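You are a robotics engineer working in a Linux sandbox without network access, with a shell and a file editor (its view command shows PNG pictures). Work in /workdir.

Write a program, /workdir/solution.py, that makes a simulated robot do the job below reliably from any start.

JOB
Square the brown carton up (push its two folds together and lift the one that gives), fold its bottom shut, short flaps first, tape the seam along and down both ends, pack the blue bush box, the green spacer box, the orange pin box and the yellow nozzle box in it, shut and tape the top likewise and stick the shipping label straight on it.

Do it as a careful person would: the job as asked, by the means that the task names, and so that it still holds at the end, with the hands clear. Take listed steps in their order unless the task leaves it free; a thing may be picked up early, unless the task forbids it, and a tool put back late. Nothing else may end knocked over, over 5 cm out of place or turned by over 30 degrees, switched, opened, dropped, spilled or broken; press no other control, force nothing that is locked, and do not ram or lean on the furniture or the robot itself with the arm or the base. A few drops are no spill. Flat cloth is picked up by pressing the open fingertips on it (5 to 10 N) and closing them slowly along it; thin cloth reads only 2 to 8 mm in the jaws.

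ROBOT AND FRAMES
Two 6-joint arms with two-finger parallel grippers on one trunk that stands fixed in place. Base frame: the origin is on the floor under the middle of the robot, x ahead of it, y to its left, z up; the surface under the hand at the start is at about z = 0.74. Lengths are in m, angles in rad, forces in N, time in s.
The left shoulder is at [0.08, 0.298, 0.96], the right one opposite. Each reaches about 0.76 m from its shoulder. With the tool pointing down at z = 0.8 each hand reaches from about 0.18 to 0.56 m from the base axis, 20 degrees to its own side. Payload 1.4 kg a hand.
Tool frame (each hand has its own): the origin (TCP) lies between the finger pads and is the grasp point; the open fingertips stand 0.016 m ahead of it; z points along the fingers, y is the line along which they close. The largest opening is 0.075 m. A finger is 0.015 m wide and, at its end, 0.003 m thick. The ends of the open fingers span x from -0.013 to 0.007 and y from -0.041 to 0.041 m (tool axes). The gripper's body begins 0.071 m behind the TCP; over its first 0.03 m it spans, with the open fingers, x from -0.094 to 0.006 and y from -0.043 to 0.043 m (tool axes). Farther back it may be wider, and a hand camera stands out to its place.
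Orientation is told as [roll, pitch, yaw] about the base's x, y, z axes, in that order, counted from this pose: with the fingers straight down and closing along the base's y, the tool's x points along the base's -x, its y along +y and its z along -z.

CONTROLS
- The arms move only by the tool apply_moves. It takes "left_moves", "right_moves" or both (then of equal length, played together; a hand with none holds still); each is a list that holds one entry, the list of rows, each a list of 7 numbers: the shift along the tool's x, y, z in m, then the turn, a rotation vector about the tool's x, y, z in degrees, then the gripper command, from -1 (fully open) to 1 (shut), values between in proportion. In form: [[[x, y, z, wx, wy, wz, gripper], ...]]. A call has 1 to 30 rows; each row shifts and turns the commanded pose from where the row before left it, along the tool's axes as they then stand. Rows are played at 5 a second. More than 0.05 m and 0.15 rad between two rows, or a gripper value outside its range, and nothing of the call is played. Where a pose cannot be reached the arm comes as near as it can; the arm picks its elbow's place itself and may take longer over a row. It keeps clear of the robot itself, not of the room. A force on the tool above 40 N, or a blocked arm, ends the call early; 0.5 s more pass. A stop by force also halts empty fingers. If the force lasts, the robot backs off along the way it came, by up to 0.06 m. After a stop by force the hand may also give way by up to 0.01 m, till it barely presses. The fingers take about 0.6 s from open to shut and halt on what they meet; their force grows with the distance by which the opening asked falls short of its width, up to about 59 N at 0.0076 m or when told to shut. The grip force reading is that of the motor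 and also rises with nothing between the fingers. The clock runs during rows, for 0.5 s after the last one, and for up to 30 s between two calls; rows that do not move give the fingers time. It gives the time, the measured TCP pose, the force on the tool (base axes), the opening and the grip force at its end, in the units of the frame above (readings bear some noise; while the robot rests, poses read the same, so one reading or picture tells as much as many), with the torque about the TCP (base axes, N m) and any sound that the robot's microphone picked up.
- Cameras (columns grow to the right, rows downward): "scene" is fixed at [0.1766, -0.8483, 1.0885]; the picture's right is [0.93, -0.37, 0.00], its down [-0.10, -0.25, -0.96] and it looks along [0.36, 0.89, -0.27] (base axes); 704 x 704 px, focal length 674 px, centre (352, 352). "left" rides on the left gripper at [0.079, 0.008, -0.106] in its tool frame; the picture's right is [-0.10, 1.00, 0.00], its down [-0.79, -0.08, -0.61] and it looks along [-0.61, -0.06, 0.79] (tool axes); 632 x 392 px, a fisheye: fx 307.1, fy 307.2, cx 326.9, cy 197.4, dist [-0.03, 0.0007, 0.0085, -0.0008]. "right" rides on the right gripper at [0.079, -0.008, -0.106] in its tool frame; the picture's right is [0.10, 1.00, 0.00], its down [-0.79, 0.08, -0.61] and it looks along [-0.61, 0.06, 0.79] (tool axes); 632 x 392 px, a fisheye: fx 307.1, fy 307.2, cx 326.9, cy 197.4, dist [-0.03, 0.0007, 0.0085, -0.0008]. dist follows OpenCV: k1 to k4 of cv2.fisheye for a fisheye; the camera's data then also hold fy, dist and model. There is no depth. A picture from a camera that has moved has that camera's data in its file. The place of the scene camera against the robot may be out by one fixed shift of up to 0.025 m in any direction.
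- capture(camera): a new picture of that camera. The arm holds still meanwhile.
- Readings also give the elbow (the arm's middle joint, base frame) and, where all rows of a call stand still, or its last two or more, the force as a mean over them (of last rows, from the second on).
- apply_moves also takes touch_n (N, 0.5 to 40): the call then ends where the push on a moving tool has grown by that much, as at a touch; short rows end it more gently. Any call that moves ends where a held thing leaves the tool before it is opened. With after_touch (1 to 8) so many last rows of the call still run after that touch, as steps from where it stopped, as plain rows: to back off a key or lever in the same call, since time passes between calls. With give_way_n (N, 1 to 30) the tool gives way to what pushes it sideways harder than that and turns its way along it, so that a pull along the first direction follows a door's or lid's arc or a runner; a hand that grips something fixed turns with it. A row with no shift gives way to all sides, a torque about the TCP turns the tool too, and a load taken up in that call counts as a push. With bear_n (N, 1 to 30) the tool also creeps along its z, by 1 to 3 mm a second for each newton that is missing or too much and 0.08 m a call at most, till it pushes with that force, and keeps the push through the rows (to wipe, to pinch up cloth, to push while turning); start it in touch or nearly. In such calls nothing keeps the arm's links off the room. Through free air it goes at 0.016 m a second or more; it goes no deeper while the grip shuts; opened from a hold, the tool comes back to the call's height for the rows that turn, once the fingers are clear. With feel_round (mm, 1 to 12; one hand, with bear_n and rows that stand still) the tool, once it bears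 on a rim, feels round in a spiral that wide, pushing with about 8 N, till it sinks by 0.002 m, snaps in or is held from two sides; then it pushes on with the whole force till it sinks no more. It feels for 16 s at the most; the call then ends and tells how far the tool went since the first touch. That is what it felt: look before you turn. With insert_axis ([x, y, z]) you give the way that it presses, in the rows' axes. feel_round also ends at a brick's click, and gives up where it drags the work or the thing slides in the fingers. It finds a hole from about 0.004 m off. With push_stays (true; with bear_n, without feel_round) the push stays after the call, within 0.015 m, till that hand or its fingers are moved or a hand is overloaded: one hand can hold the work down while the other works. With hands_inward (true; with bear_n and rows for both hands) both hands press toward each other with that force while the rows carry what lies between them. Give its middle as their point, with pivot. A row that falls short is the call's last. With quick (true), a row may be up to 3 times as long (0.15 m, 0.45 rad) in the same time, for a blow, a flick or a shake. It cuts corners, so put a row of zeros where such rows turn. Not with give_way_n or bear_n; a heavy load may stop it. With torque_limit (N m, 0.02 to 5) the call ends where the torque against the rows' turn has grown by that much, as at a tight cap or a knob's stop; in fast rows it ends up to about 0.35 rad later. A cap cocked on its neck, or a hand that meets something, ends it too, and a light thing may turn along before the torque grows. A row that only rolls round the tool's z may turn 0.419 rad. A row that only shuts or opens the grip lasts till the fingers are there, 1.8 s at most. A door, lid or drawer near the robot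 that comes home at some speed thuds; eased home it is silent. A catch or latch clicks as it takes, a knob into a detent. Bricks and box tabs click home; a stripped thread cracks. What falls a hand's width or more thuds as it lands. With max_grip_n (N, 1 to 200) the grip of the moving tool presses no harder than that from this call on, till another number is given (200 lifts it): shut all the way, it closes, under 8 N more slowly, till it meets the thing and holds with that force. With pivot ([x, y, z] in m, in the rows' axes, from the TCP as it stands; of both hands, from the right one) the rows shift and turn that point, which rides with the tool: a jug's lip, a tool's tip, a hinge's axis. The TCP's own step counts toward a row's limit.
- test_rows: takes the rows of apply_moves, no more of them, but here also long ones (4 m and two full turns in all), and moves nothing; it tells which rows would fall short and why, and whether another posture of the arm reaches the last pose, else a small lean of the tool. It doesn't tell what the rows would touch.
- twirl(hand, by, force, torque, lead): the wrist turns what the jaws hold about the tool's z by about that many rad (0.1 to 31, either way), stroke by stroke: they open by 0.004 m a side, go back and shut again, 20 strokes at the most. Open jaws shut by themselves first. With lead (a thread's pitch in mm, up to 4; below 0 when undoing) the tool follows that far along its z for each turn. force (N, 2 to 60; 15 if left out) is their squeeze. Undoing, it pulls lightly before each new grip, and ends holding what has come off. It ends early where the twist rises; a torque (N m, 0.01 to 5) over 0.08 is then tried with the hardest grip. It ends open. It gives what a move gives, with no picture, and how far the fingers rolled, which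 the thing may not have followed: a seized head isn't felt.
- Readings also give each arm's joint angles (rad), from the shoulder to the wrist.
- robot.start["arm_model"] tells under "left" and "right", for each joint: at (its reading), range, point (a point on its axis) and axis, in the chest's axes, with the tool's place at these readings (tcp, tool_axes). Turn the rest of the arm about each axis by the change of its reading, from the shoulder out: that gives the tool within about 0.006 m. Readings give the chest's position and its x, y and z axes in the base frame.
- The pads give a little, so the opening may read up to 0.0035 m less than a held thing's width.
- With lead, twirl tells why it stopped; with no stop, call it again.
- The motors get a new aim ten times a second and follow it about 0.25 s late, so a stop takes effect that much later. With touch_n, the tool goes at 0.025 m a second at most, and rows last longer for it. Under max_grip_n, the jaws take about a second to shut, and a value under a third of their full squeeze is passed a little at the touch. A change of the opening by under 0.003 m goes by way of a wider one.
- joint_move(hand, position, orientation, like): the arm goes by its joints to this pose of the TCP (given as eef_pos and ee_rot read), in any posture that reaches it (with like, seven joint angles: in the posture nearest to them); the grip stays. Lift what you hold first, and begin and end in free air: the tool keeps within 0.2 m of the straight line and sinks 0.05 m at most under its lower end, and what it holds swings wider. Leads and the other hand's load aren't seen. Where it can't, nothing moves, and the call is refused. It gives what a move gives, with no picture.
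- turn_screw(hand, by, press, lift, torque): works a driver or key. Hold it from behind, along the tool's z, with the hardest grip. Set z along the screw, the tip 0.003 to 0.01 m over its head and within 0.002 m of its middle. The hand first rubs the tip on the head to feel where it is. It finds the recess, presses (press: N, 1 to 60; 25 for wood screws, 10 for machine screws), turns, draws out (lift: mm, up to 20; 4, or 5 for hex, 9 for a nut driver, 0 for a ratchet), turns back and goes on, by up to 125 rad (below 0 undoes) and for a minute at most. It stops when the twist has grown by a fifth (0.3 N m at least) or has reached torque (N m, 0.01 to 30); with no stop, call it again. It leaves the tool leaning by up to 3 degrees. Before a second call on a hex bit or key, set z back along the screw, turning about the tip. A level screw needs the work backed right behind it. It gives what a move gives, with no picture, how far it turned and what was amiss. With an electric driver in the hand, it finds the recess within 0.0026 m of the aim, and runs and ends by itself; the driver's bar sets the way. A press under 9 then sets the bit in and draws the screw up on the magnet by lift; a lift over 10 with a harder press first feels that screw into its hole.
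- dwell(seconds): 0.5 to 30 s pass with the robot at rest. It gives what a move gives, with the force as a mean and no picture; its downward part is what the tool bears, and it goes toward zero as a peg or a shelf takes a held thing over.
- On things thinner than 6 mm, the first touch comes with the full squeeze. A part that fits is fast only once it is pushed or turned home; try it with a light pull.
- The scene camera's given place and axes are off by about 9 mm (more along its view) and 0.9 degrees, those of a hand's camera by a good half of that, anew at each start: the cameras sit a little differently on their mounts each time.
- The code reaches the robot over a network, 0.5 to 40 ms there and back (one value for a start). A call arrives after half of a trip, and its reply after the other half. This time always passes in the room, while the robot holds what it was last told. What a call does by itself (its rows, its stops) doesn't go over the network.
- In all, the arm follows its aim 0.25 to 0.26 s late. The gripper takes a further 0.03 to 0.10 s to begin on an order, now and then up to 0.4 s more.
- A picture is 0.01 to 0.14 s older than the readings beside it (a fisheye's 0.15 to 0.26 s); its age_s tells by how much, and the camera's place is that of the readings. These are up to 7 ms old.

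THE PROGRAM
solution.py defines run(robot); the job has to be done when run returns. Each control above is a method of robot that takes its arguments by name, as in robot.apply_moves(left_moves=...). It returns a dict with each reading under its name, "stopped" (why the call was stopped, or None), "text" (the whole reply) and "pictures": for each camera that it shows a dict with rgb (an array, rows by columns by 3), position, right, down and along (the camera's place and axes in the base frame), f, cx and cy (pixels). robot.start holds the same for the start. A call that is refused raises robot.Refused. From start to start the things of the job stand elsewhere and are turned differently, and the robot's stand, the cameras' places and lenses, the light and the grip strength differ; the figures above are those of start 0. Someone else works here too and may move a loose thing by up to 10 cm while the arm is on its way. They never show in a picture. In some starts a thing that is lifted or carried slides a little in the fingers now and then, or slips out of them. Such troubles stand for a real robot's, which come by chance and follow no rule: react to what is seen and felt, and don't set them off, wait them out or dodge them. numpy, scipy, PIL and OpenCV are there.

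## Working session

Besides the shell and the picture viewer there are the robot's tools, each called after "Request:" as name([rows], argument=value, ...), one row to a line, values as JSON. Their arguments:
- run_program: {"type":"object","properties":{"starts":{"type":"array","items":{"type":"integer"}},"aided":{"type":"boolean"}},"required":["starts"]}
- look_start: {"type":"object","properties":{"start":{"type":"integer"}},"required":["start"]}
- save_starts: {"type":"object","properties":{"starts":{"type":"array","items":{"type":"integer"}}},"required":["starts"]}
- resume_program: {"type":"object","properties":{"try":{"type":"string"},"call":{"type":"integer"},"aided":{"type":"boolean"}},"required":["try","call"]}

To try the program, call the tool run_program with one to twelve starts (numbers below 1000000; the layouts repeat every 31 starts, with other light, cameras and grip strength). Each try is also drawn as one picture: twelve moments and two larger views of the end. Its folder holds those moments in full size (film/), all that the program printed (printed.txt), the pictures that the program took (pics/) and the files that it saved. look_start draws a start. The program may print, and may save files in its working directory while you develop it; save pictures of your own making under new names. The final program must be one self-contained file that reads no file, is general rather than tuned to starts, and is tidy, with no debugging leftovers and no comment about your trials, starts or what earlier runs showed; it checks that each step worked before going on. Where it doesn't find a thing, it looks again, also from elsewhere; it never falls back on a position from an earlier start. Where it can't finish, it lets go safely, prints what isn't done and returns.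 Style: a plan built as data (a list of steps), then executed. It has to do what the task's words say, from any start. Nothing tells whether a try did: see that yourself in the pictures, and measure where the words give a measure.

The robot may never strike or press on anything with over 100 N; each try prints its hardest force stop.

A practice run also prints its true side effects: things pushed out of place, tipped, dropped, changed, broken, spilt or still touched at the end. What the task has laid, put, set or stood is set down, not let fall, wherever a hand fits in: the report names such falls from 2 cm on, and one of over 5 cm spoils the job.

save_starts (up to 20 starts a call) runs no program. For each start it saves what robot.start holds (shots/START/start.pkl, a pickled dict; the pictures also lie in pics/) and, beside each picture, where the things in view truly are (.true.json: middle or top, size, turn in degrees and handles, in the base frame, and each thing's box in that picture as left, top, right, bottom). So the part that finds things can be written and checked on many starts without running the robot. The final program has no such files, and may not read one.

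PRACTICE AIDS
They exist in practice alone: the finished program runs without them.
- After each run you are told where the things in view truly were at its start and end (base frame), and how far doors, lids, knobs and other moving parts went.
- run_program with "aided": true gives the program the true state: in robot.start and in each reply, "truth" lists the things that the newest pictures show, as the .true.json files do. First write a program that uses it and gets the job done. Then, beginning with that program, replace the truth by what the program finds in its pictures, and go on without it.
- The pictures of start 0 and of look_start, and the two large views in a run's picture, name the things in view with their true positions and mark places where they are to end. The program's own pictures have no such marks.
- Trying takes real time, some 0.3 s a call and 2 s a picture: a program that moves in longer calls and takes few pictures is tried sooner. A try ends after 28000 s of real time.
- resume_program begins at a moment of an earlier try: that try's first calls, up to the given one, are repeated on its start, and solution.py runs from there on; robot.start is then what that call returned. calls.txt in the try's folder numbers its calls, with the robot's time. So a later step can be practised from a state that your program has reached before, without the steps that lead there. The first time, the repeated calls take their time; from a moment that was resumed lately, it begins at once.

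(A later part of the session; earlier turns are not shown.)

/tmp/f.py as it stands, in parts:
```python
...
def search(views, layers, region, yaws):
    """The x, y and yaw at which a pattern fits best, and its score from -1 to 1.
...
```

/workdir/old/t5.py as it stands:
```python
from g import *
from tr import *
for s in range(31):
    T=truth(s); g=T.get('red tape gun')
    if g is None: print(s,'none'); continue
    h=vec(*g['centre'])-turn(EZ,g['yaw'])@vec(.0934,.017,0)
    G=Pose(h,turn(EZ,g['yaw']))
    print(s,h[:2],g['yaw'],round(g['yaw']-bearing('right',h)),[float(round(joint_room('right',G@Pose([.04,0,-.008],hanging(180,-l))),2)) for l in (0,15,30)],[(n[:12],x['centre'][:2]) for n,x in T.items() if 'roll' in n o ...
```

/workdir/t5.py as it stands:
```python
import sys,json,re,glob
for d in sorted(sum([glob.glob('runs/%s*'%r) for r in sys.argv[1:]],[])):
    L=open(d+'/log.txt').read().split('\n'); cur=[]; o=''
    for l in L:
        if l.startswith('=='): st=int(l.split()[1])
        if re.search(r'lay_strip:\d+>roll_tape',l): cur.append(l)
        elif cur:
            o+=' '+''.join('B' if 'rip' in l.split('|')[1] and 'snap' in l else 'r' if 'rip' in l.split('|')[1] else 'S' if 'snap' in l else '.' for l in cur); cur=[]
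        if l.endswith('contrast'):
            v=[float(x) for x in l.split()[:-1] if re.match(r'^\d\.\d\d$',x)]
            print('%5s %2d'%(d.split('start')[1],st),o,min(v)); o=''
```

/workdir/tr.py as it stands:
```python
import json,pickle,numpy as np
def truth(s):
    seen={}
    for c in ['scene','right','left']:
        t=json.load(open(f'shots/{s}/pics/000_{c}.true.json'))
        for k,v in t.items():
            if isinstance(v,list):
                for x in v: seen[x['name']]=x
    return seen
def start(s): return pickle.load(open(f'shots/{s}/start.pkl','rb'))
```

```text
truly, parts that move: brown carton left bottom flap turns from 90 (shut) to 0 (open) degrees: 0 at the start, 0 to 161.1 on the way, 89.7 at the end; brown carton front bottom flap turns from 90 (shut) to 0 (open) degrees: 0 at the start, -2.3 to 90.3 on the way, 90 at the end; brown carton left wall turns from 90 (shut) to 0 (open) degrees: 2 at the start, 2 to 135 on the way, 89.1 at the end; brown carton back bottom flap turns from 90 (shut) to 0 (open) degrees: 0 at the start, -0.7 to 90.3 on the way, 90 at the end; brown carton back wall turns from 90 (shut) to 0 (open) degrees: 178 at the start, 45 to 178 on the way, 90.9 at the end; brown carton left top flap turns from 90 (shut) to 0 (open) degrees: 0 at the start, -1.5 to 100.8 on the way, 89.8 at the end; brown carton front top flap turns from 90 (shut) to 0 (open) degrees: 0 at the start, -1.5 to 90.3 on the way, 90.1 at the end; brown carton right bottom flap turns from 90 (shut) to 0 (open) degrees: -0 at the start, -0 to 105.6 on the way, 89.7 at the end
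0#21 1#33 2#64 3#83 4#94 5#200 6#289 7#333 8#344 9#362 10#380 11#398 12#417 13#513 14#598 15#609 16#638 17#643 DONE 643 [400 -155 845] [1 -33 5] [76 114 0] y-2.6 t0 [0.845, 0.845] tip [-347 327 164] w75.0

start 2007: the program ran to its end; ended at 961 s after 628 calls; force stops 0; side effects: none; picture: runs/114_start2007/film.png
truly, at the start (base frame, m): brown carton middle [0.481, -0.101, 0.742], turned -69.0 degrees; blue bush box middle [0.393, 0.102, 0.759], turned 24.0 degrees; brown carton inside top [0.44, -0.116, 0.828], turned -69.0 degrees; green spacer box middle [0.476, 0.233, 0.757], turned 111.0 degrees; orange pin box middle [0.499, 0.115, 0.755], turned -62.0 degrees; yellow nozzle box middle [0.598, 0.188, 0.758], turned -23.0 degrees; shipping label middle [0.72, 0.116, 0.815], turned -78.0 degrees; brown carton front bottom flap middle [0.394, -0.134, 0.742], turned to 0.0 degrees (shut 90.0, open 0.0); brown carton left bottom flap middle [0.385, -0.1, 0.749], turned to 0.0 degrees (shut 90.0, open 0.0); brown carton back bottom flap middle [0.454, -0.293, 0.752], turned to 0.0 degrees (shut 90.0, open 0.0); brown carton left wall middle [0.469, -0.068, 0.749], turned to 2.0 degrees (shut 90.0, open 0.0); brown carton right bottom flap middle [0.47, -0.324, 0.745], turned to -0.0 degrees (shut 90.0, open 0.0); brown carton back wall middle [0.542, -0.259, 0.752], turned to 178.0 degrees (shut 90.0, open 0.0); brown carton left top flap middle [0.553, -0.036, 0.749], turned to 0.0 degrees (shut 90.0, open 0.0); brown carton front top flap middle [0.569, -0.067, 0.742], turned to 0.0 degrees (shut 90.0, open 0.0); brown carton back top flap middle [0.63, -0.226, 0.752], turned to 0.0 degrees (shut 90.0, open 0.0)
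truly, at the end (base frame, m): brown carton middle [0.393, -0.207, 0.792], turned 155.0 degrees; brown carton inside top [0.43, -0.129, 0.748], turned 155.0 degrees; shipping label middle [0.412, -0.17, 0.845], turned -116.0 degrees; brown carton front top flap middle [0.412, -0.168, 0.843], turned to 90.2 degrees (shut 90.0, open 0.0); brown carton right top flap middle [0.357, -0.093, 0.834], turned to 96.7 degrees (shut 90.0, open 0.0); brown carton left top flap middle [0.499, -0.162, 0.839], turned to 89.9 degrees (shut 90.0, open 0.0); brown carton right wall middle [0.318, -0.076, 0.792], turned to 88.4 degrees (shut 90.0, open 0.0); brown carton back top flap middle [0.445, -0.087, 0.843], turned to 90.1 degrees (shut 90.0, open 0.0); brown carton front bottom flap middle [0.412, -0.168, 0.742], turned to 90.0 degrees (shut 90.0, open 0.0); brown carton left wall middle [0.538, -0.18, 0.792], turned to 88.4 degrees (shut 90.0, open 0.0); notes bin middle [0.57, 0.365, 0.802], turned -90.0 degrees; red tape gun middle [0.518, -0.487, 0.769], turned 5.0 degrees; brown carton back bottom flap middle [0.445, -0.087, 0.742], turned to 90.0 degrees (shut 90.0, open 0.0); brown carton back wall middle [0.463, -0.048, 0.792], turned to 91.6 degrees (shut 90.0, open 0.0)
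truly, parts that move: brown carton front bottom flap turns from 90 (shut) to 0 (open) degrees: 0 at the start, -1.5 to 90.3 on the way, 90 at the end; brown carton left bottom flap turns from 90 (shut) to 0 (open) degrees: 0 at the start, 0 to 162.4 on the way, 89.7 at the end; brown carton back bottom flap turns from 90 (shut) to 0 (open) degrees: 0 at the start, -0.1 to 90.3 on the way, 90 at the end; brown carton left wall turns from 90 (shut) to 0 (open) degrees: 2 at the start, 2 to 135 on the way, 88.4 at the end; brown carton right bottom flap turns from 90 (shut) to 0 (open) degrees: -0 at the start, -0 to 102.8 on the way, 89.7 at the end; brown carton back wall turns from 90 (shut) to 0 (open) degrees: 178 at the start, 45 to 178 on the way, 91.6 at the end; brown carton left top flap turns from 90 (shut) to 0 (open) degrees: 0 at the start, 0 to 99.2 on the way, 89.9 at the end; brown carton front top flap turns from 90 (shut) to 0 (open) degrees: 0 at the start, -1.6 to 90.3 on the way, 90.2 at the end
0#21 1#33 2#62 3#82 4#103 5#199 6#288 7#325 8#336 9#354 10#372 11#390 12#408 13#504 14#583 15#594 16#623 17#628 DONE 628 [412 -170 845] [2 -36 5] [76 114 0] y-0.5 t0 [0.845, 0.845] tip [-336 357 166] w75.1

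start 2009: the program ran to its end; ended at 983 s after 645 calls; force stops 0; side effects: none; picture: runs/114_start2009/film.png
truly, at the start (base frame, m): brown carton middle [0.45, -0.095, 0.742], turned -90.0 degrees; blue bush box middle [0.469, 0.175, 0.759], turned 85.0 degrees; brown carton inside top [0.405, -0.095, 0.828], turned -90.0 degrees; green spacer box middle [0.338, 0.102, 0.757], turned 144.0 degrees; orange pin box middle [0.495, 0.058, 0.755], turned -78.0 degrees; yellow nozzle box middle [0.311, 0.283, 0.758], turned -106.0 degrees; shipping label middle [0.62, 0.155, 0.815], turned -90.0 degrees; brown carton left bottom flap middle [0.36, -0.06, 0.749], turned to 0.0 degrees (shut 90.0, open 0.0); brown carton front bottom flap middle [0.356, -0.095, 0.742], turned to 0.0 degrees (shut 90.0, open 0.0); brown carton left wall middle [0.45, -0.06, 0.749], turned to 2.0 degrees (shut 90.0, open 0.0); brown carton back bottom flap middle [0.356, -0.265, 0.752], turned to 0.0 degrees (shut 90.0, open 0.0); brown carton right bottom flap middle [0.36, -0.3, 0.745], turned to -0.0 degrees (shut 90.0, open 0.0); brown carton back wall middle [0.45, -0.265, 0.752], turned to 178.0 degrees (shut 90.0, open 0.0); notes bin middle [0.52, 0.365, 0.802], turned -90.0 degrees; brown carton left top flap middle [0.54, -0.06, 0.749], turned to 0.0 degrees (shut 90.0, open 0.0); brown carton front top flap middle [0.544, -0.095, 0.742], turned to 0.0 degrees (shut 90.0, open 0.0)
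truly, at the end (base frame, m): brown carton middle [0.384, -0.195, 0.792], turned 153.0 degrees; shipping label middle [0.407, -0.149, 0.845], turned -119.0 degrees; brown carton front top flap middle [0.404, -0.156, 0.843], turned to 90.2 degrees (shut 90.0, open 0.0); brown carton right top flap middle [0.352, -0.08, 0.836], turned to 94.6 degrees (shut 90.0, open 0.0); notes bin middle [0.52, 0.365, 0.802], turned -90.0 degrees; brown carton back top flap middle [0.439, -0.076, 0.843], turned to 90.1 degrees (shut 90.0, open 0.0); brown carton front bottom flap middle [0.404, -0.156, 0.742], turned to 90.0 degrees (shut 90.0, open 0.0); brown carton right wall middle [0.313, -0.061, 0.792], turned to 88.4 degrees (shut 90.0, open 0.0); red tape gun middle [0.478, -0.509, 0.769], turned 10.0 degrees; brown carton left wall middle [0.53, -0.171, 0.792], turned to 88.4 degrees (shut 90.0, open 0.0); brown carton back bottom flap middle [0.439, -0.076, 0.742], turned to 90.0 degrees (shut 90.0, open 0.0); brown carton back wall middle [0.459, -0.038, 0.792], turned to 91.6 degrees (shut 90.0, open 0.0)
truly, parts that move: brown carton left bottom flap turns from 90 (shut) to 0 (open) degrees: 0 at the start, 0 to 161.1 on the way, 89.7 at the end; brown carton front bottom flap turns from 90 (shut) to 0 (open) degrees: 0 at the start, -1.4 to 90.3 on the way, 90 at the end; brown carton left wall turns from 90 (shut) to 0 (open) degrees: 2 at the start, 2 to 135 on the way, 88.4 at the end; brown carton back bottom flap turns from 90 (shut) to 0 (open) degrees: 0 at the start, -0.1 to 90.3 on the way, 90 at the end; brown carton right bottom flap turns from 90 (shut) to 0 (open) degrees: -0 at the start, -0 to 98.5 on the way, 89.7 at the end; brown carton back wall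 turns from 90 (shut) to 0 (open) degrees: 178 at the start, 45 to 178 on the way, 91.6 at the end; brown carton left top flap turns from 90 (shut) to 0 (open) degrees: 0 at the start, 0 to 99.6 on the way, 89.9 at the end; brown carton front top flap turns from 90 (shut) to 0 (open) degrees: 0 at the start, -1.2 to 90.3 on the way, 90.2 at the end
0#21 1#46 2#86 3#106 4#117 5#213 6#302 7#339 8#350 9#368 10#387 11#406 12#424 13#520 14#600 15#611 16#640 17#645 DONE 645 [407 -149 845] [3 -29 5] [76 114 0] y-2.4 t0 [0.845, 0.845] tip [-330 338 164] w74.7

start 2011: the program ran to its end; ended at 931 s after 608 calls; force stops 0; side effects: none; picture: runs/114_start2011/film.png
truly, at the start (base frame, m): blue bush box middle [0.284, 0.082, 0.759], turned -174.0 degrees; brown carton inside top [0.447, -0.143, 0.828], turned -98.0 degrees; green spacer box middle [0.271, 0.262, 0.757], turned -12.0 degrees; orange pin box middle [0.448, 0.053, 0.755], turned -95.0 degrees; yellow nozzle box middle [0.495, 0.163, 0.758], turned 65.0 degrees; shipping label middle [0.604, 0.065, 0.815], turned -77.0 degrees; brown carton left bottom flap middle [0.407, -0.102, 0.749], turned to 0.0 degrees (shut 90.0, open 0.0); brown carton front bottom flap middle [0.398, -0.136, 0.742], turned to 0.0 degrees (shut 90.0, open 0.0); notes bin middle [0.47, 0.315, 0.802], turned -90.0 degrees; brown carton back bottom flap middle [0.374, -0.304, 0.752], turned to 0.0 degrees (shut 90.0, open 0.0); brown carton left wall middle [0.496, -0.115, 0.749], turned to 2.0 degrees (shut 90.0, open 0.0); brown carton right bottom flap middle [0.373, -0.34, 0.745], turned to -0.0 degrees (shut 90.0, open 0.0); brown carton back wall middle [0.467, -0.318, 0.752], turned to 178.0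 degrees (shut 90.0, open 0.0); label feeder middle [0.629, 0.071, 0.777], turned -77.0 degrees; brown carton left top flap middle [0.585, -0.128, 0.749], turned to 0.0 degrees (shut 90.0, open 0.0); brown carton right wall middle [0.462, -0.353, 0.745], turned to 2.0 degrees (shut 90.0, open 0.0)
truly, at the end (base frame, m): brown carton middle [0.373, -0.206, 0.792], turned 152.0 degrees; shipping label middle [0.393, -0.166, 0.845], turned -119.0 degrees; brown carton front top flap middle [0.393, -0.168, 0.843], turned to 90.2 degrees (shut 90.0, open 0.0); brown carton right top flap middle [0.344, -0.092, 0.832], turned to 99.5 degrees (shut 90.0, open 0.0); notes bin middle [0.47, 0.315, 0.802], turned -90.0 degrees; brown carton left top flap middle [0.483, -0.166, 0.839], turned to 89.9 degrees (shut 90.0, open 0.0); brown carton back top flap middle [0.434, -0.09, 0.843], turned to 90.1 degrees (shut 90.0, open 0.0); brown carton right wall middle [0.306, -0.071, 0.792], turned to 89.7 degrees (shut 90.0, open 0.0); brown carton left wall middle [0.521, -0.186, 0.792], turned to 89.7 degrees (shut 90.0, open 0.0); brown carton back wall middle [0.454, -0.052, 0.792], turned to 90.3 degrees (shut 90.0, open 0.0); red tape gun middle [0.467, -0.593, 0.769], turned -1.0 degrees
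truly, parts that move: brown carton left bottom flap turns from 90 (shut) to 0 (open) degrees: 0 at the start, 0 to 162.5 on the way, 89.7 at the end; brown carton front bottom flap turns from 90 (shut) to 0 (open) degrees: 0 at the start, -1.7 to 90.3 on the way, 90 at the end; brown carton back bottom flap turns from 90 (shut) to 0 (open) degrees: 0 at the start, -0.5 to 90.3 on the way, 90 at the end; brown carton left wall turns from 90 (shut) to 0 (open) degrees: 2 at the start, 2 to 135 on the way, 89.7 at the end; brown carton right bottom flap turns from 90 (shut) to 0 (open) degrees: -0 at the start, -0 to 104.7 on the way, 89.7 at the end; brown carton back wall turns from 90 (shut) to 0 (open) degrees: 178 at the start, 45 to 178 on the way, 90.3 at the end; brown carton left top flap turns from 90 (shut) to 0 (open) degrees: 0 at the start, 0 to 100.6 on the way, 89.9 at the end; brown carton right wall turns from 90 (shut) to 0 (open) degrees: 2 at the start, 2 to 135 on the way, 89.7 at the end
0#21 1#22 2#51 3#71 4#82 5#178 6#267 7#305 8#316 9#334 10#352 11#370 12#388 13#484 14#563 15#574 16#603 17#608 DONE 608 [393 -166 845] [-3 -36 5] [76 114 0] y-0.4 t0 [0.844, 0.845] tip [-346 341 163] w74.8
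```

```bash
cd /workdir; cp -r src src_114; python3 t5.py 114_; grep -n "contrast$" runs/114_start2008/log.txt | sed 's/\([0-9]\.[0-9]\)[0-9]/\1/g' | cut -c1-210; awk '$1>=243 && $1<=300' runs/114_start2008/gun.txt | cut -c1-110;  grep -A1 "seen_grip.*scene" runs/114_start2008/log.txt | grep fit; python3 te.py -1 114 2>/dev/null
```

```text
 1006  6  ...r...r.r.. .r..r.rrr r.rrrr.rr ....r.r..r..r............S 1.66
 1006 14  ...r..r..r.. ....rr.rr r.rrrr.rr ....r.r..r..r..B..S 1.36
  177  6  .......r.... .r...rr.r r.rrrr.rr ....r....r.....r..S 1.6
  177 14  ...r..r.r... ....r..rr rr.rrrr.r ......r..r.....r..S 1.48
 2000  6  ...r..r..r.. .r...r.rr .rrrrrr.r ....r....r.....r..S 1.68
 2000 14  ...r..r.r... .....r..r r.rrrr.rr ....r.......r..r..S 1.44
 2001  6  ...r...r.r.. .r...r.rr .rrrr.rrr ....r....r.....r..S 1.49
 2001 14  ...r..r.r... ....rr.rr rr.rrr.rr ....r....r.....r..S 1.4
 2005  6  ...r..r..r.. .r...r.rr r.rrrrrr. ....r.r..r..r..r..S 1.39
 2005 14  ...r..r.r... .r...rr.r rr.rrrrr. ......r..r..r............S 1.38
 2007  6  ...r....r.r. .r...rrrr r.rrrr.rr ....r.r..r.....r..S 1.6
 2007 14  ...r..r..... .r..r..rr rr.rrr.rr ....r....r.....r..S 1.39
 2008  6  ...r....r... .r...r.rr .rrr.rrr. ....B.......r............S 0.87
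 2008  6  ...r..r.r... .r...rr.. .rrrr.rr. ....B....r...............S 0.94
 2008  6  ...r...r.r.. .r...r... rrr.rrr.r ....B.......r............S 0.96
 2008  6  ...r..r.r... .r...r.r. .rrrr.rrr ....B.......r............S 0.97
 2008  6  ...r...rr... .r..r.r.r r.rrrr.rr ....r....r...............S 1.55
 2008 14  ...r..rr.r.. ....r..rr r.rrr.rrr ...r..r..r..r..B..S 1.44
 2009  6  ...r...r.r.. .r..r.rr. r.rrrr.rr ....r....r.....r..S 1.41
 2009 14  ...r..rr.r.. ....r.r.r rrr.rrr.r ....r....r.....r..S 1.39
 2010  6  ...r....r... .r...rr.r r.rrr.rrr ....r.r..r..r............S 1.61
 2010 14  ...r..r.r... ....r.rrr rr.rrr.rr ....r.r..r..r.....B..S 1.46
 2011  6  ...r...r.r.. .r..r.rrr r.rrrr.rr ....r....r.....r..S 1.48
 2011 14  ...r..rr.r.. ....r..rr rr.rrr.rr ....r....r.....r..S 1.43
 2012  6  ...r....r... .r...r.rr r.rr.rrrr ....r.......r............S 1.55
 2012 14  ...r..rr.r.. ....r.r.r r.rrr.rrr ....r.r.....r..B..S 1.35
 2014  6  .......r.... .r...r.rr rr.rrr.rr ....r.r..r..r............S 1.55
 2014 14  ...r..rr.r.. ....r.r.r rr.rrr.rr ....r.r..r.....B..S 1.43
380:1.0 2.0 2.0 2.0 2.0 2.0 1.9 2.0 2.0 2.0 2.0 0.8 0.9 0.9 1.0 1.2 1.5 1.7 1.7 1.7 1.7 1.7 1.7 1.7 1.7 1.8 1.8 1.8 1.8 1.8 1.9 1.9 1.8 1.8 1.8 1.8 1.7 1.7 1.7 1.7 1.7 1.7 1.7 1.6 1.6 1.6 1.6 1.6 contrast
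483:2.1 2.0 2.0 2.0 2.0 2.0 2.0 2.0 2.0 2.0 1.9 1.9 0.9 0.9 0.9 1.1 1.5 1.7 1.7 1.8 1.8 1.8 1.8 1.8 1.8 1.8 1.8 1.9 1.9 1.9 2.0 1.9 1.9 1.8 1.8 1.9 1.8 1.7 1.7 1.7 1.7 1.6 1.7 1.6 1.6 1.6 1.6 1.6 contrast
587:2.1 2.0 2.0 2.0 2.0 2.0 2.0 2.0 2.0 2.0 2.0 2.1 0.9 0.9 0.9 1.2 1.6 1.8 1.8 1.9 1.9 1.9 1.8 2.0 1.9 1.9 1.8 1.8 1.8 1.7 1.7 1.6 1.6 1.6 contrast
695:2.0 2.0 2.0 2.0 2.0 2.0 2.0 2.0 2.0 2.0 2.0 2.1 0.9 0.9 1.0 1.2 1.6 1.9 1.9 2.0 2.0 2.0 2.0 1.8 1.8 1.7 1.7 1.6 1.6 1.6 1.5 1.5 1.4 1.3 contrast
799:2.0 1.9 1.9 2.0 2.0 2.0 2.0 1.9 1.9 2.0 2.0 2.0 2.0 2.0 2.1 2.1 2.0 2.0 2.0 2.0 2.0 2.0 2.0 1.6 1.6 1.6 1.6 1.5 1.5 1.5 1.5 1.5 1.5 1.5 contrast
1180:2.2 2.0 2.0 2.0 2.0 2.0 2.0 2.0 2.0 2.0 2.0 1.9 1.7 1.8 1.8 1.7 1.7 1.7 1.7 1.7 1.8 1.8 1.8 1.8 1.8 1.8 1.8 1.9 1.9 1.9 1.6 1.6 1.6 1.6 1.6 1.5 1.5 1.5 1.5 1.5 1.5 1.5 1.5 1.5 1.5 1.4 1.4 1.4 contrast
256 r[167 3 31] true[172 14 27] s-0 h1 t11 c[2 -81 -47]  E[0 0 0]
257 r[165 3 -38] true[170 16 -39] s-0 h0 t5 c[2 -81 -47]  E[0 2 -1]
258 r[146 3 -43] true[154 13 -45] s-0 h1 t4 c[2 -81 -47]  E[0 0 1]
259 r[128 4 -38] true[139 12 -41] s-0 h2 t3 c[-1 -82 -45] heard: rip E[-4 1 -1]
260 r[126 3 -39] true[137 12 -42] s-0 h-0 t4 c[-3 -81 -44]  E[-4 2 -1]
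261 r[124 3 -36] true[136 12 -39] s-0 h1 t4 c[-5 -81 -42]  E[-5 1 -1]
262 r[120 2 -26] true[131 11 -30] s0 h0 t4 c[-8 -81 -40]  E[-5 0 0]
263 r[117 2 -13] true[128 10 -17] s0 h0 t4 c[-9 -81 -39]  E[-5 1 0]
264 r[115 4 -1] true[127 13 -5] s-0 h-1 t5 c[-10 -81 -38] heard: rip E[-5 1 0]
265 r[113 3 10] true[125 11 7] s-0 h1 t4 c[-12 -81 -38]  E[-5 2 -1]
266 r[148 5 16] true[152 17 13] s-0 h1 t5 c[1 -80 -47]  E[0 2 -1]
267 r[139 3 36] true[147 13 31] s-0 h2 t11 c[1 -80 -47]  E[1 1 -1]
270 r[121 5 34] true[127 13 28] s-0 h2 t17 c[1 -80 -47]  E[0 0 0]
271 r[114 0 20] true[121 10 17] s-0 h2 t16 c[1 -80 -47] heard: rip E[1 2 -8]
272 r[115 5 19] true[123 15 17] s-1 h1 t17 c[1 -80 -47]  E[1 1 -8]
273 r[114 5 20] true[121 14 17] s-1 h0 t18 c[1 -80 -47]  E[0 1 -8]
274 r[99 4 21] true[108 11 17] s-0 h2 t19 c[1 -80 -47]  E[-1 0 -6]
275 r[81 2 21] true[89 10 17] s-0 h1 t19 c[1 -80 -47] heard: rip E[-1 0 -6]
276 r[64 5 22] true[72 13 17] s-1 h-0 t19 c[1 -80 -47]  E[-1 -2 -5]
277 r[47 3 23] true[56 11 17] s-1 h-0 t19 c[1 -80 -47] heard: rip E[-1 0 -6]
278 r[30 3 23] true[40 9 17] s-0 h1 t19 c[1 -80 -47] heard: rip E[0 0 -7]
280 r[13 2 24] true[24 8 17] s-0 h1 t21 c[1 -80 -47]  E[1 3 -9]
281 r[0 3 25] true[10 9 17] s-0 h1 t24 c[2 -80 -47] heard: rip E[0 2 -8]
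282 r[-15 5 26] true[-3 9 17] s-0 h1 t27 c[2 -80 -47] heard: rip E[0 0 -7]
283 r[-35 3 27] true[-22 6 17] s0 h1 t31 c[2 -80 -47] heard: rip E[1 2 -9]
284 r[-50 2 28] true[-34 6 18] s0 h1 t35 c[2 -80 -47]  E[2 3 -10]
285 r[-66 3 28] true[-50 5 18] s1 h2 t38 c[2 -79 -47] heard: rip E[2 4 -10]
286 r[-81 4 29] true[-63 6 18] s1 h1 t42 c[2 -79 -47] heard: rip E[2 3 -9]
287 r[-99 3 29] true[-81 6 18] s1 h2 t46 c[2 -79 -47] heard: rip E[4 5 -11]
288 r[-115 3 28] true[-94 5 18] s1 h2 t49 c[2 -79 -47]  E[3 4 -10]
292 r[-127 5 38] true[-112 6 22] s1 h2 t51 c[2 -79 -47]  E[5 5 -4]
293 r[-164 0 27] true[-146 2 13] s2 h3 t56 c[2 -79 -47]  E[7 7 -5]
294 r[-164 3 -8] true[-143 4 -20] s1 h2 t59 c[2 -79 -47]  E[9 8 -6]
295 r[-151 3 -10] true[-133 5 -24] s2 h3 t59 c[2 -79 -47]  E[11 10 -7]
296 r[-141 9 -14] true[-127 11 -30] s1 h3 t57 c[10 -79 -47] heard: snap, rip E[14 10 -7]
297 r[-149 9 -6] true[-132 8 -22] s1 h2 t58 c[10 -79 -47]  E[6 5 -4]
298 r[-136 2 -2] true[-124 3 -19] s2 h2 t58 c[14 -80 -47]  E[15 10 -7]
299 r[-153 8 -2] true[-136 6 -18] s1 h1 t58 c[14 -80 -47]  E[9 8 -6]
300 r[-149 8 -16] true[-133 6 -31] s2 h2 t58 c[14 -80 -47]  E[10 9 -7]
   fit red [2 3] [-0.0, 1.095, -1.811] a0.63 n142
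   fit red [2 3] [-0.001, 0.202, -0.46] a0.59 n139
   fit red [8 -2] [-0.0, 1.294, -2.389] a0.76 n135
   fit red [-5 4] [-0.0, -0.885, 1.198] a0.58 n128
   fit red [9 2] [-0.0, 1.345, -2.4] a0.61 n140
   fit red [1 0] [-0.0, -0.384, 0.383] a0.61 n145
   fit red [10 -2] [-0.0, 0.615, -2.423] a0.51 n143
   fit red [-5 5] [-0.0, -0.28, 0.448] a0.69 n118
   fit red [9 -5] [-0.0, 1.063, -1.017] a0.58 n145
   fit red [2 7] [-0.0, -0.381, -0.495] a0.70 n128
   fit red [7 1] [0.0, 0.599, -1.301] a0.78 n105
   fit red [2 2] [-0.0, 0.523, -0.454] a0.74 n105
```

View /workdir/m.png

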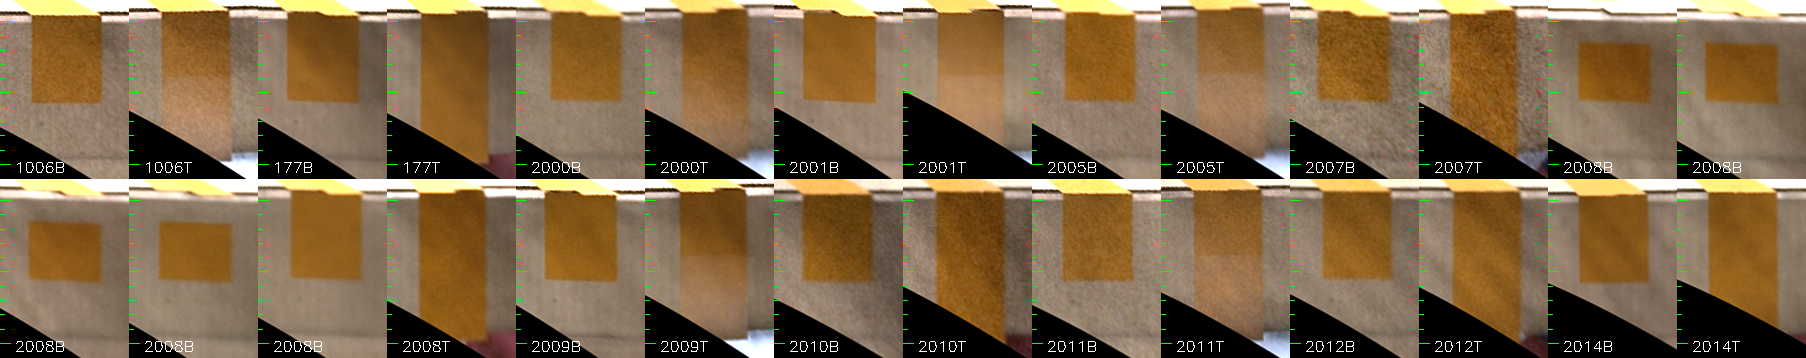

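```bash
cd /workdir && cat > t3.py <<'EOF'
import sys,json,re,glob,numpy as np
D=[]
for d in sorted(sum([glob.glob('runs/%s*'%r) for r in sys.argv[1:]],[])):
    L=open(d+'/log.txt').read().split('\n'); cur=[]; G={int(l.split()[0]):l for l in open(d+'/gun.txt')}; prev=None
    def rt(l):
        m=re.search(r'r\[(.*?)\] true\[(.*?)\].*c\[(.*?)\]',G[int(l.split()[0][1:])]); return [np.array(m[i].split(),int) for i in(1,2,3)]
    for l in L:
        if l.startswith('=='): st=int(l.split()[1])
        if re.search(r'lay_strip:\d+>roll_tape',l): cur.append(l)
        elif cur:
            if len(cur)>=15:
              try:
                r,t,c=rt(prev[-1]); r1,t1,_=rt(prev[-2]); r0,t0,_=rt(prev[0]); a,b,_=rt(cur[3]); e,f,_=rt(cur[6])
                if abs(t[1])<50:
                  print('%5s %2d'%(d.split('start')[1],st),'top first',(t0-r0)[[0,2]],'last',(t-r)[[0,2]],'x true',t[0]-c[0],'| end',(b-a)[[0,2]],'upper dab r z',e[2],'true',f[2]); D.append([(t-r)[2],(t-r)[0],(b-a)[2],(b-a)[0],(f-e)[2],f[2]])
              except Exception as x: pass
            prev=cur; cur=[]
D=np.array(D); print(D.mean(0).round(1),D.std(0).round(1))
for k in(1,2,3,4): p=np.polyfit(D[:,0],D[:,k],1); print(k,p.round(2),np.std(D[:,k]-np.polyval(p,D[:,0])).round(1))
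EOF
python3 t3.py 110_ 114_
```

```text
 1006  6 top first [ 9 -3] last [15 -4] x true -110 | end [15 -5] upper dab r z -4 true -12
 1009  6 top first [ 0 -1] last [ 2 -1] x true -105 | end [ 0 -1] upper dab r z 0 true -3
 1009 14 top first [ 2 -3] last [ 6 -2] x true -108 | end [ 3 -4] upper dab r z 0 true -4
 1040  6 top first [ 2 -1] last [4 0] x true -105 | end [ 3 -1] upper dab r z -2 true -6
 1040 14 top first [2 0] last [6 0] x true -107 | end [4 0] upper dab r z -1 true -5
  174  6 top first [ 7 -5] last [16 -5] x true -107 | end [14 -6] upper dab r z -6 true -13
  174 14 top first [ 10 -13] last [ 22 -10] x true -113 | end [23 -6] upper dab r z -3 true -12
  177  6 top first [-2  0] last [-1 -1] x true -104 | end [-4 -4] upper dab r z 2 true -3
  185  6 top first [ 1 -4] last [ 8 -3] x true -106 | end [ 8 -3] upper dab r z -5 true -9
  185 14 top first [ 4 -5] last [12 -4] x true -106 | end [12 -2] upper dab r z -6 true -9
 2000  6 top first [-2  2] last [-4  4] x true -113 | end [-6  4] upper dab r z 1 true 5
 2000 14 top first [0 4] last [-1  6] x true -109 | end [-4  3] upper dab r z -2 true 0
 2000 14 top first [-2  4] last [-4  5] x true -113 | end [-5  2] upper dab r z -1 true 1
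 2001  6 top first [-1 -1] last [ 2 -1] x true -100 | end [-1 -3] upper dab r z 1 true -2
 2001 14 top first [-2 -2] last [ 3 -1] x true -108 | end [ 2 -2] upper dab r z 1 true -4
 2001 14 top first [-2 -1] last [ 2 -2] x true -109 | end [ 0 -3] upper dab r z -1 true -6
 2001 14 top first [-1  1] last [1 1] x true -108 | end [-1 -1] upper dab r z -2 true -5
 2002  6 top first [9 1] last [9 3] x true -107 | end [6 1] upper dab r z -6 true -5
 2002 14 top first [8 0] last [12  3] x true -113 | end [8 1] upper dab r z -6 true -5
 2003  6 top first [ 7 -7] last [16 -5] x true -105 | end [14 -5] upper dab r z -4 true -10
 2003 14 top first [ 8 -6] last [17 -5] x true -114 | end [17 -4] upper dab r z -10 true -16
 1006  6 top first [10 -4] last [18 -4] x true -104 | end [16 -6] upper dab r z -5 true -12
 1006 14 top first [ 13 -11] last [24 -9] x true -107 | end [24 -7] upper dab r z -1 true -9
  177  6 top first [ 0 -4] last [ 1 -3] x true -106 | end [-1 -5] upper dab r z 5 true -3
  177 14 top first [ 2 -5] last [ 4 -4] x true -116 | end [ 1 -7] upper dab r z 6 true -3
 2000  6 top first [-2  3] last [-7  4] x true -112 | end [-7  3] upper dab r z 3 true 6
 2000 14 top first [-2  6] last [-4  5] x true -112 | end [-7  3] upper dab r z -2 true -1
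 2001  6 top first [-3  0] last [-1 -1] x true -104 | end [-2 -2] upper dab r z 0 true -6
 2001 14 top first [-1  0] last [ 1 -1] x true -109 | end [ 1 -2] upper dab r z -2 true -6
 2005  6 top first [-2  7] last [-11   9] x true -113 | end [-16   7] upper dab r z 6 true 12
 2005 14 top first [-1  4] last [-8  5] x true -116 | end [-15  -1] upper dab r z 5 true 5
 2007  6 top first [ 1 -3] last [ 3 -3] x true -109 | end [ 2 -5] upper dab r z -1 true -6
 2007 14 top first [ 2 -1] last [ 5 -1] x true -110 | end [4 0] upper dab r z -4 true -6
 2008  6 top first [11 -7] last [ 21 -10] x true -96 | end [ 18 -14] upper dab r z -2 true -19
 2008  6 top first [11 -8] last [ 20 -14] x true -100 | end [ 18 -17] upper dab r z -1 true -19
 2008  6 top first [ 11 -10] last [ 21 -15] x true -95 | end [ 17 -21] upper dab r z 6 true -16
 2008  6 top first [ 9 -5] last [ 17 -13] x true -101 | end [ 13 -19] upper dab r z 1 true -21
 2008  6 top first [11 -9] last [ 18 -16] x true -105 | end [ 15 -23] upper dab r z 7 true -20
 2008 14 top first [ 11 -12] last [ 26 -12] x true -103 | end [ 26 -10] upper dab r z 1 true -11
 2009  6 top first [-1  2] last [-3  1] x true -110 | end [-5 -1] upper dab r z -1 true -4
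 2009 14 top first [ 0 -2] last [ 2 -1] x true -112 | end [ 1 -2] upper dab r z 1 true -2
 2010  6 top first [ 1 -5] last [ 3 -5] x true -109 | end [ 2 -7] upper dab r z -1 true -7
 2010 14 top first [ 0 -2] last [ 4 -2] x true -110 | end [ 3 -2] upper dab r z -4 true -7
 2011  6 top first [ 2 -2] last [ 2 -1] x true -109 | end [ 1 -2] upper dab r z -2 true -6
 2011 14 top first [ 0 -3] last [ 6 -1] x true -107 | end [ 5 -1] upper dab r z -1 true -4
 2012  6 top first [ 5 -7] last [14 -9] x true -102 | end [ 12 -13] upper dab r z -4 true -18
 2012 14 top first [ 5 -6] last [15 -9] x true -105 | end [14 -7] upper dab r z -6 true -15
 2014  6 top first [ 1 -4] last [ 7 -3] x true -103 | end [ 6 -3] upper dab r z -2 true -7
 2014 14 top first [ 3 -5] last [12 -3] x true -107 | end [10 -3] upper dab r z -5 true -9
[-2.8  7.2 -4.2  5.4 -5.7 -6.9] [5.6 9.  6.1 9.5 6.6 6.8]
1 [-1.38  3.33] 4.8
2 [ 1.03 -1.3 ] 2.2
3 [-1.43  1.37] 5.2
4 [ 1.1  -2.61] 2.3
```

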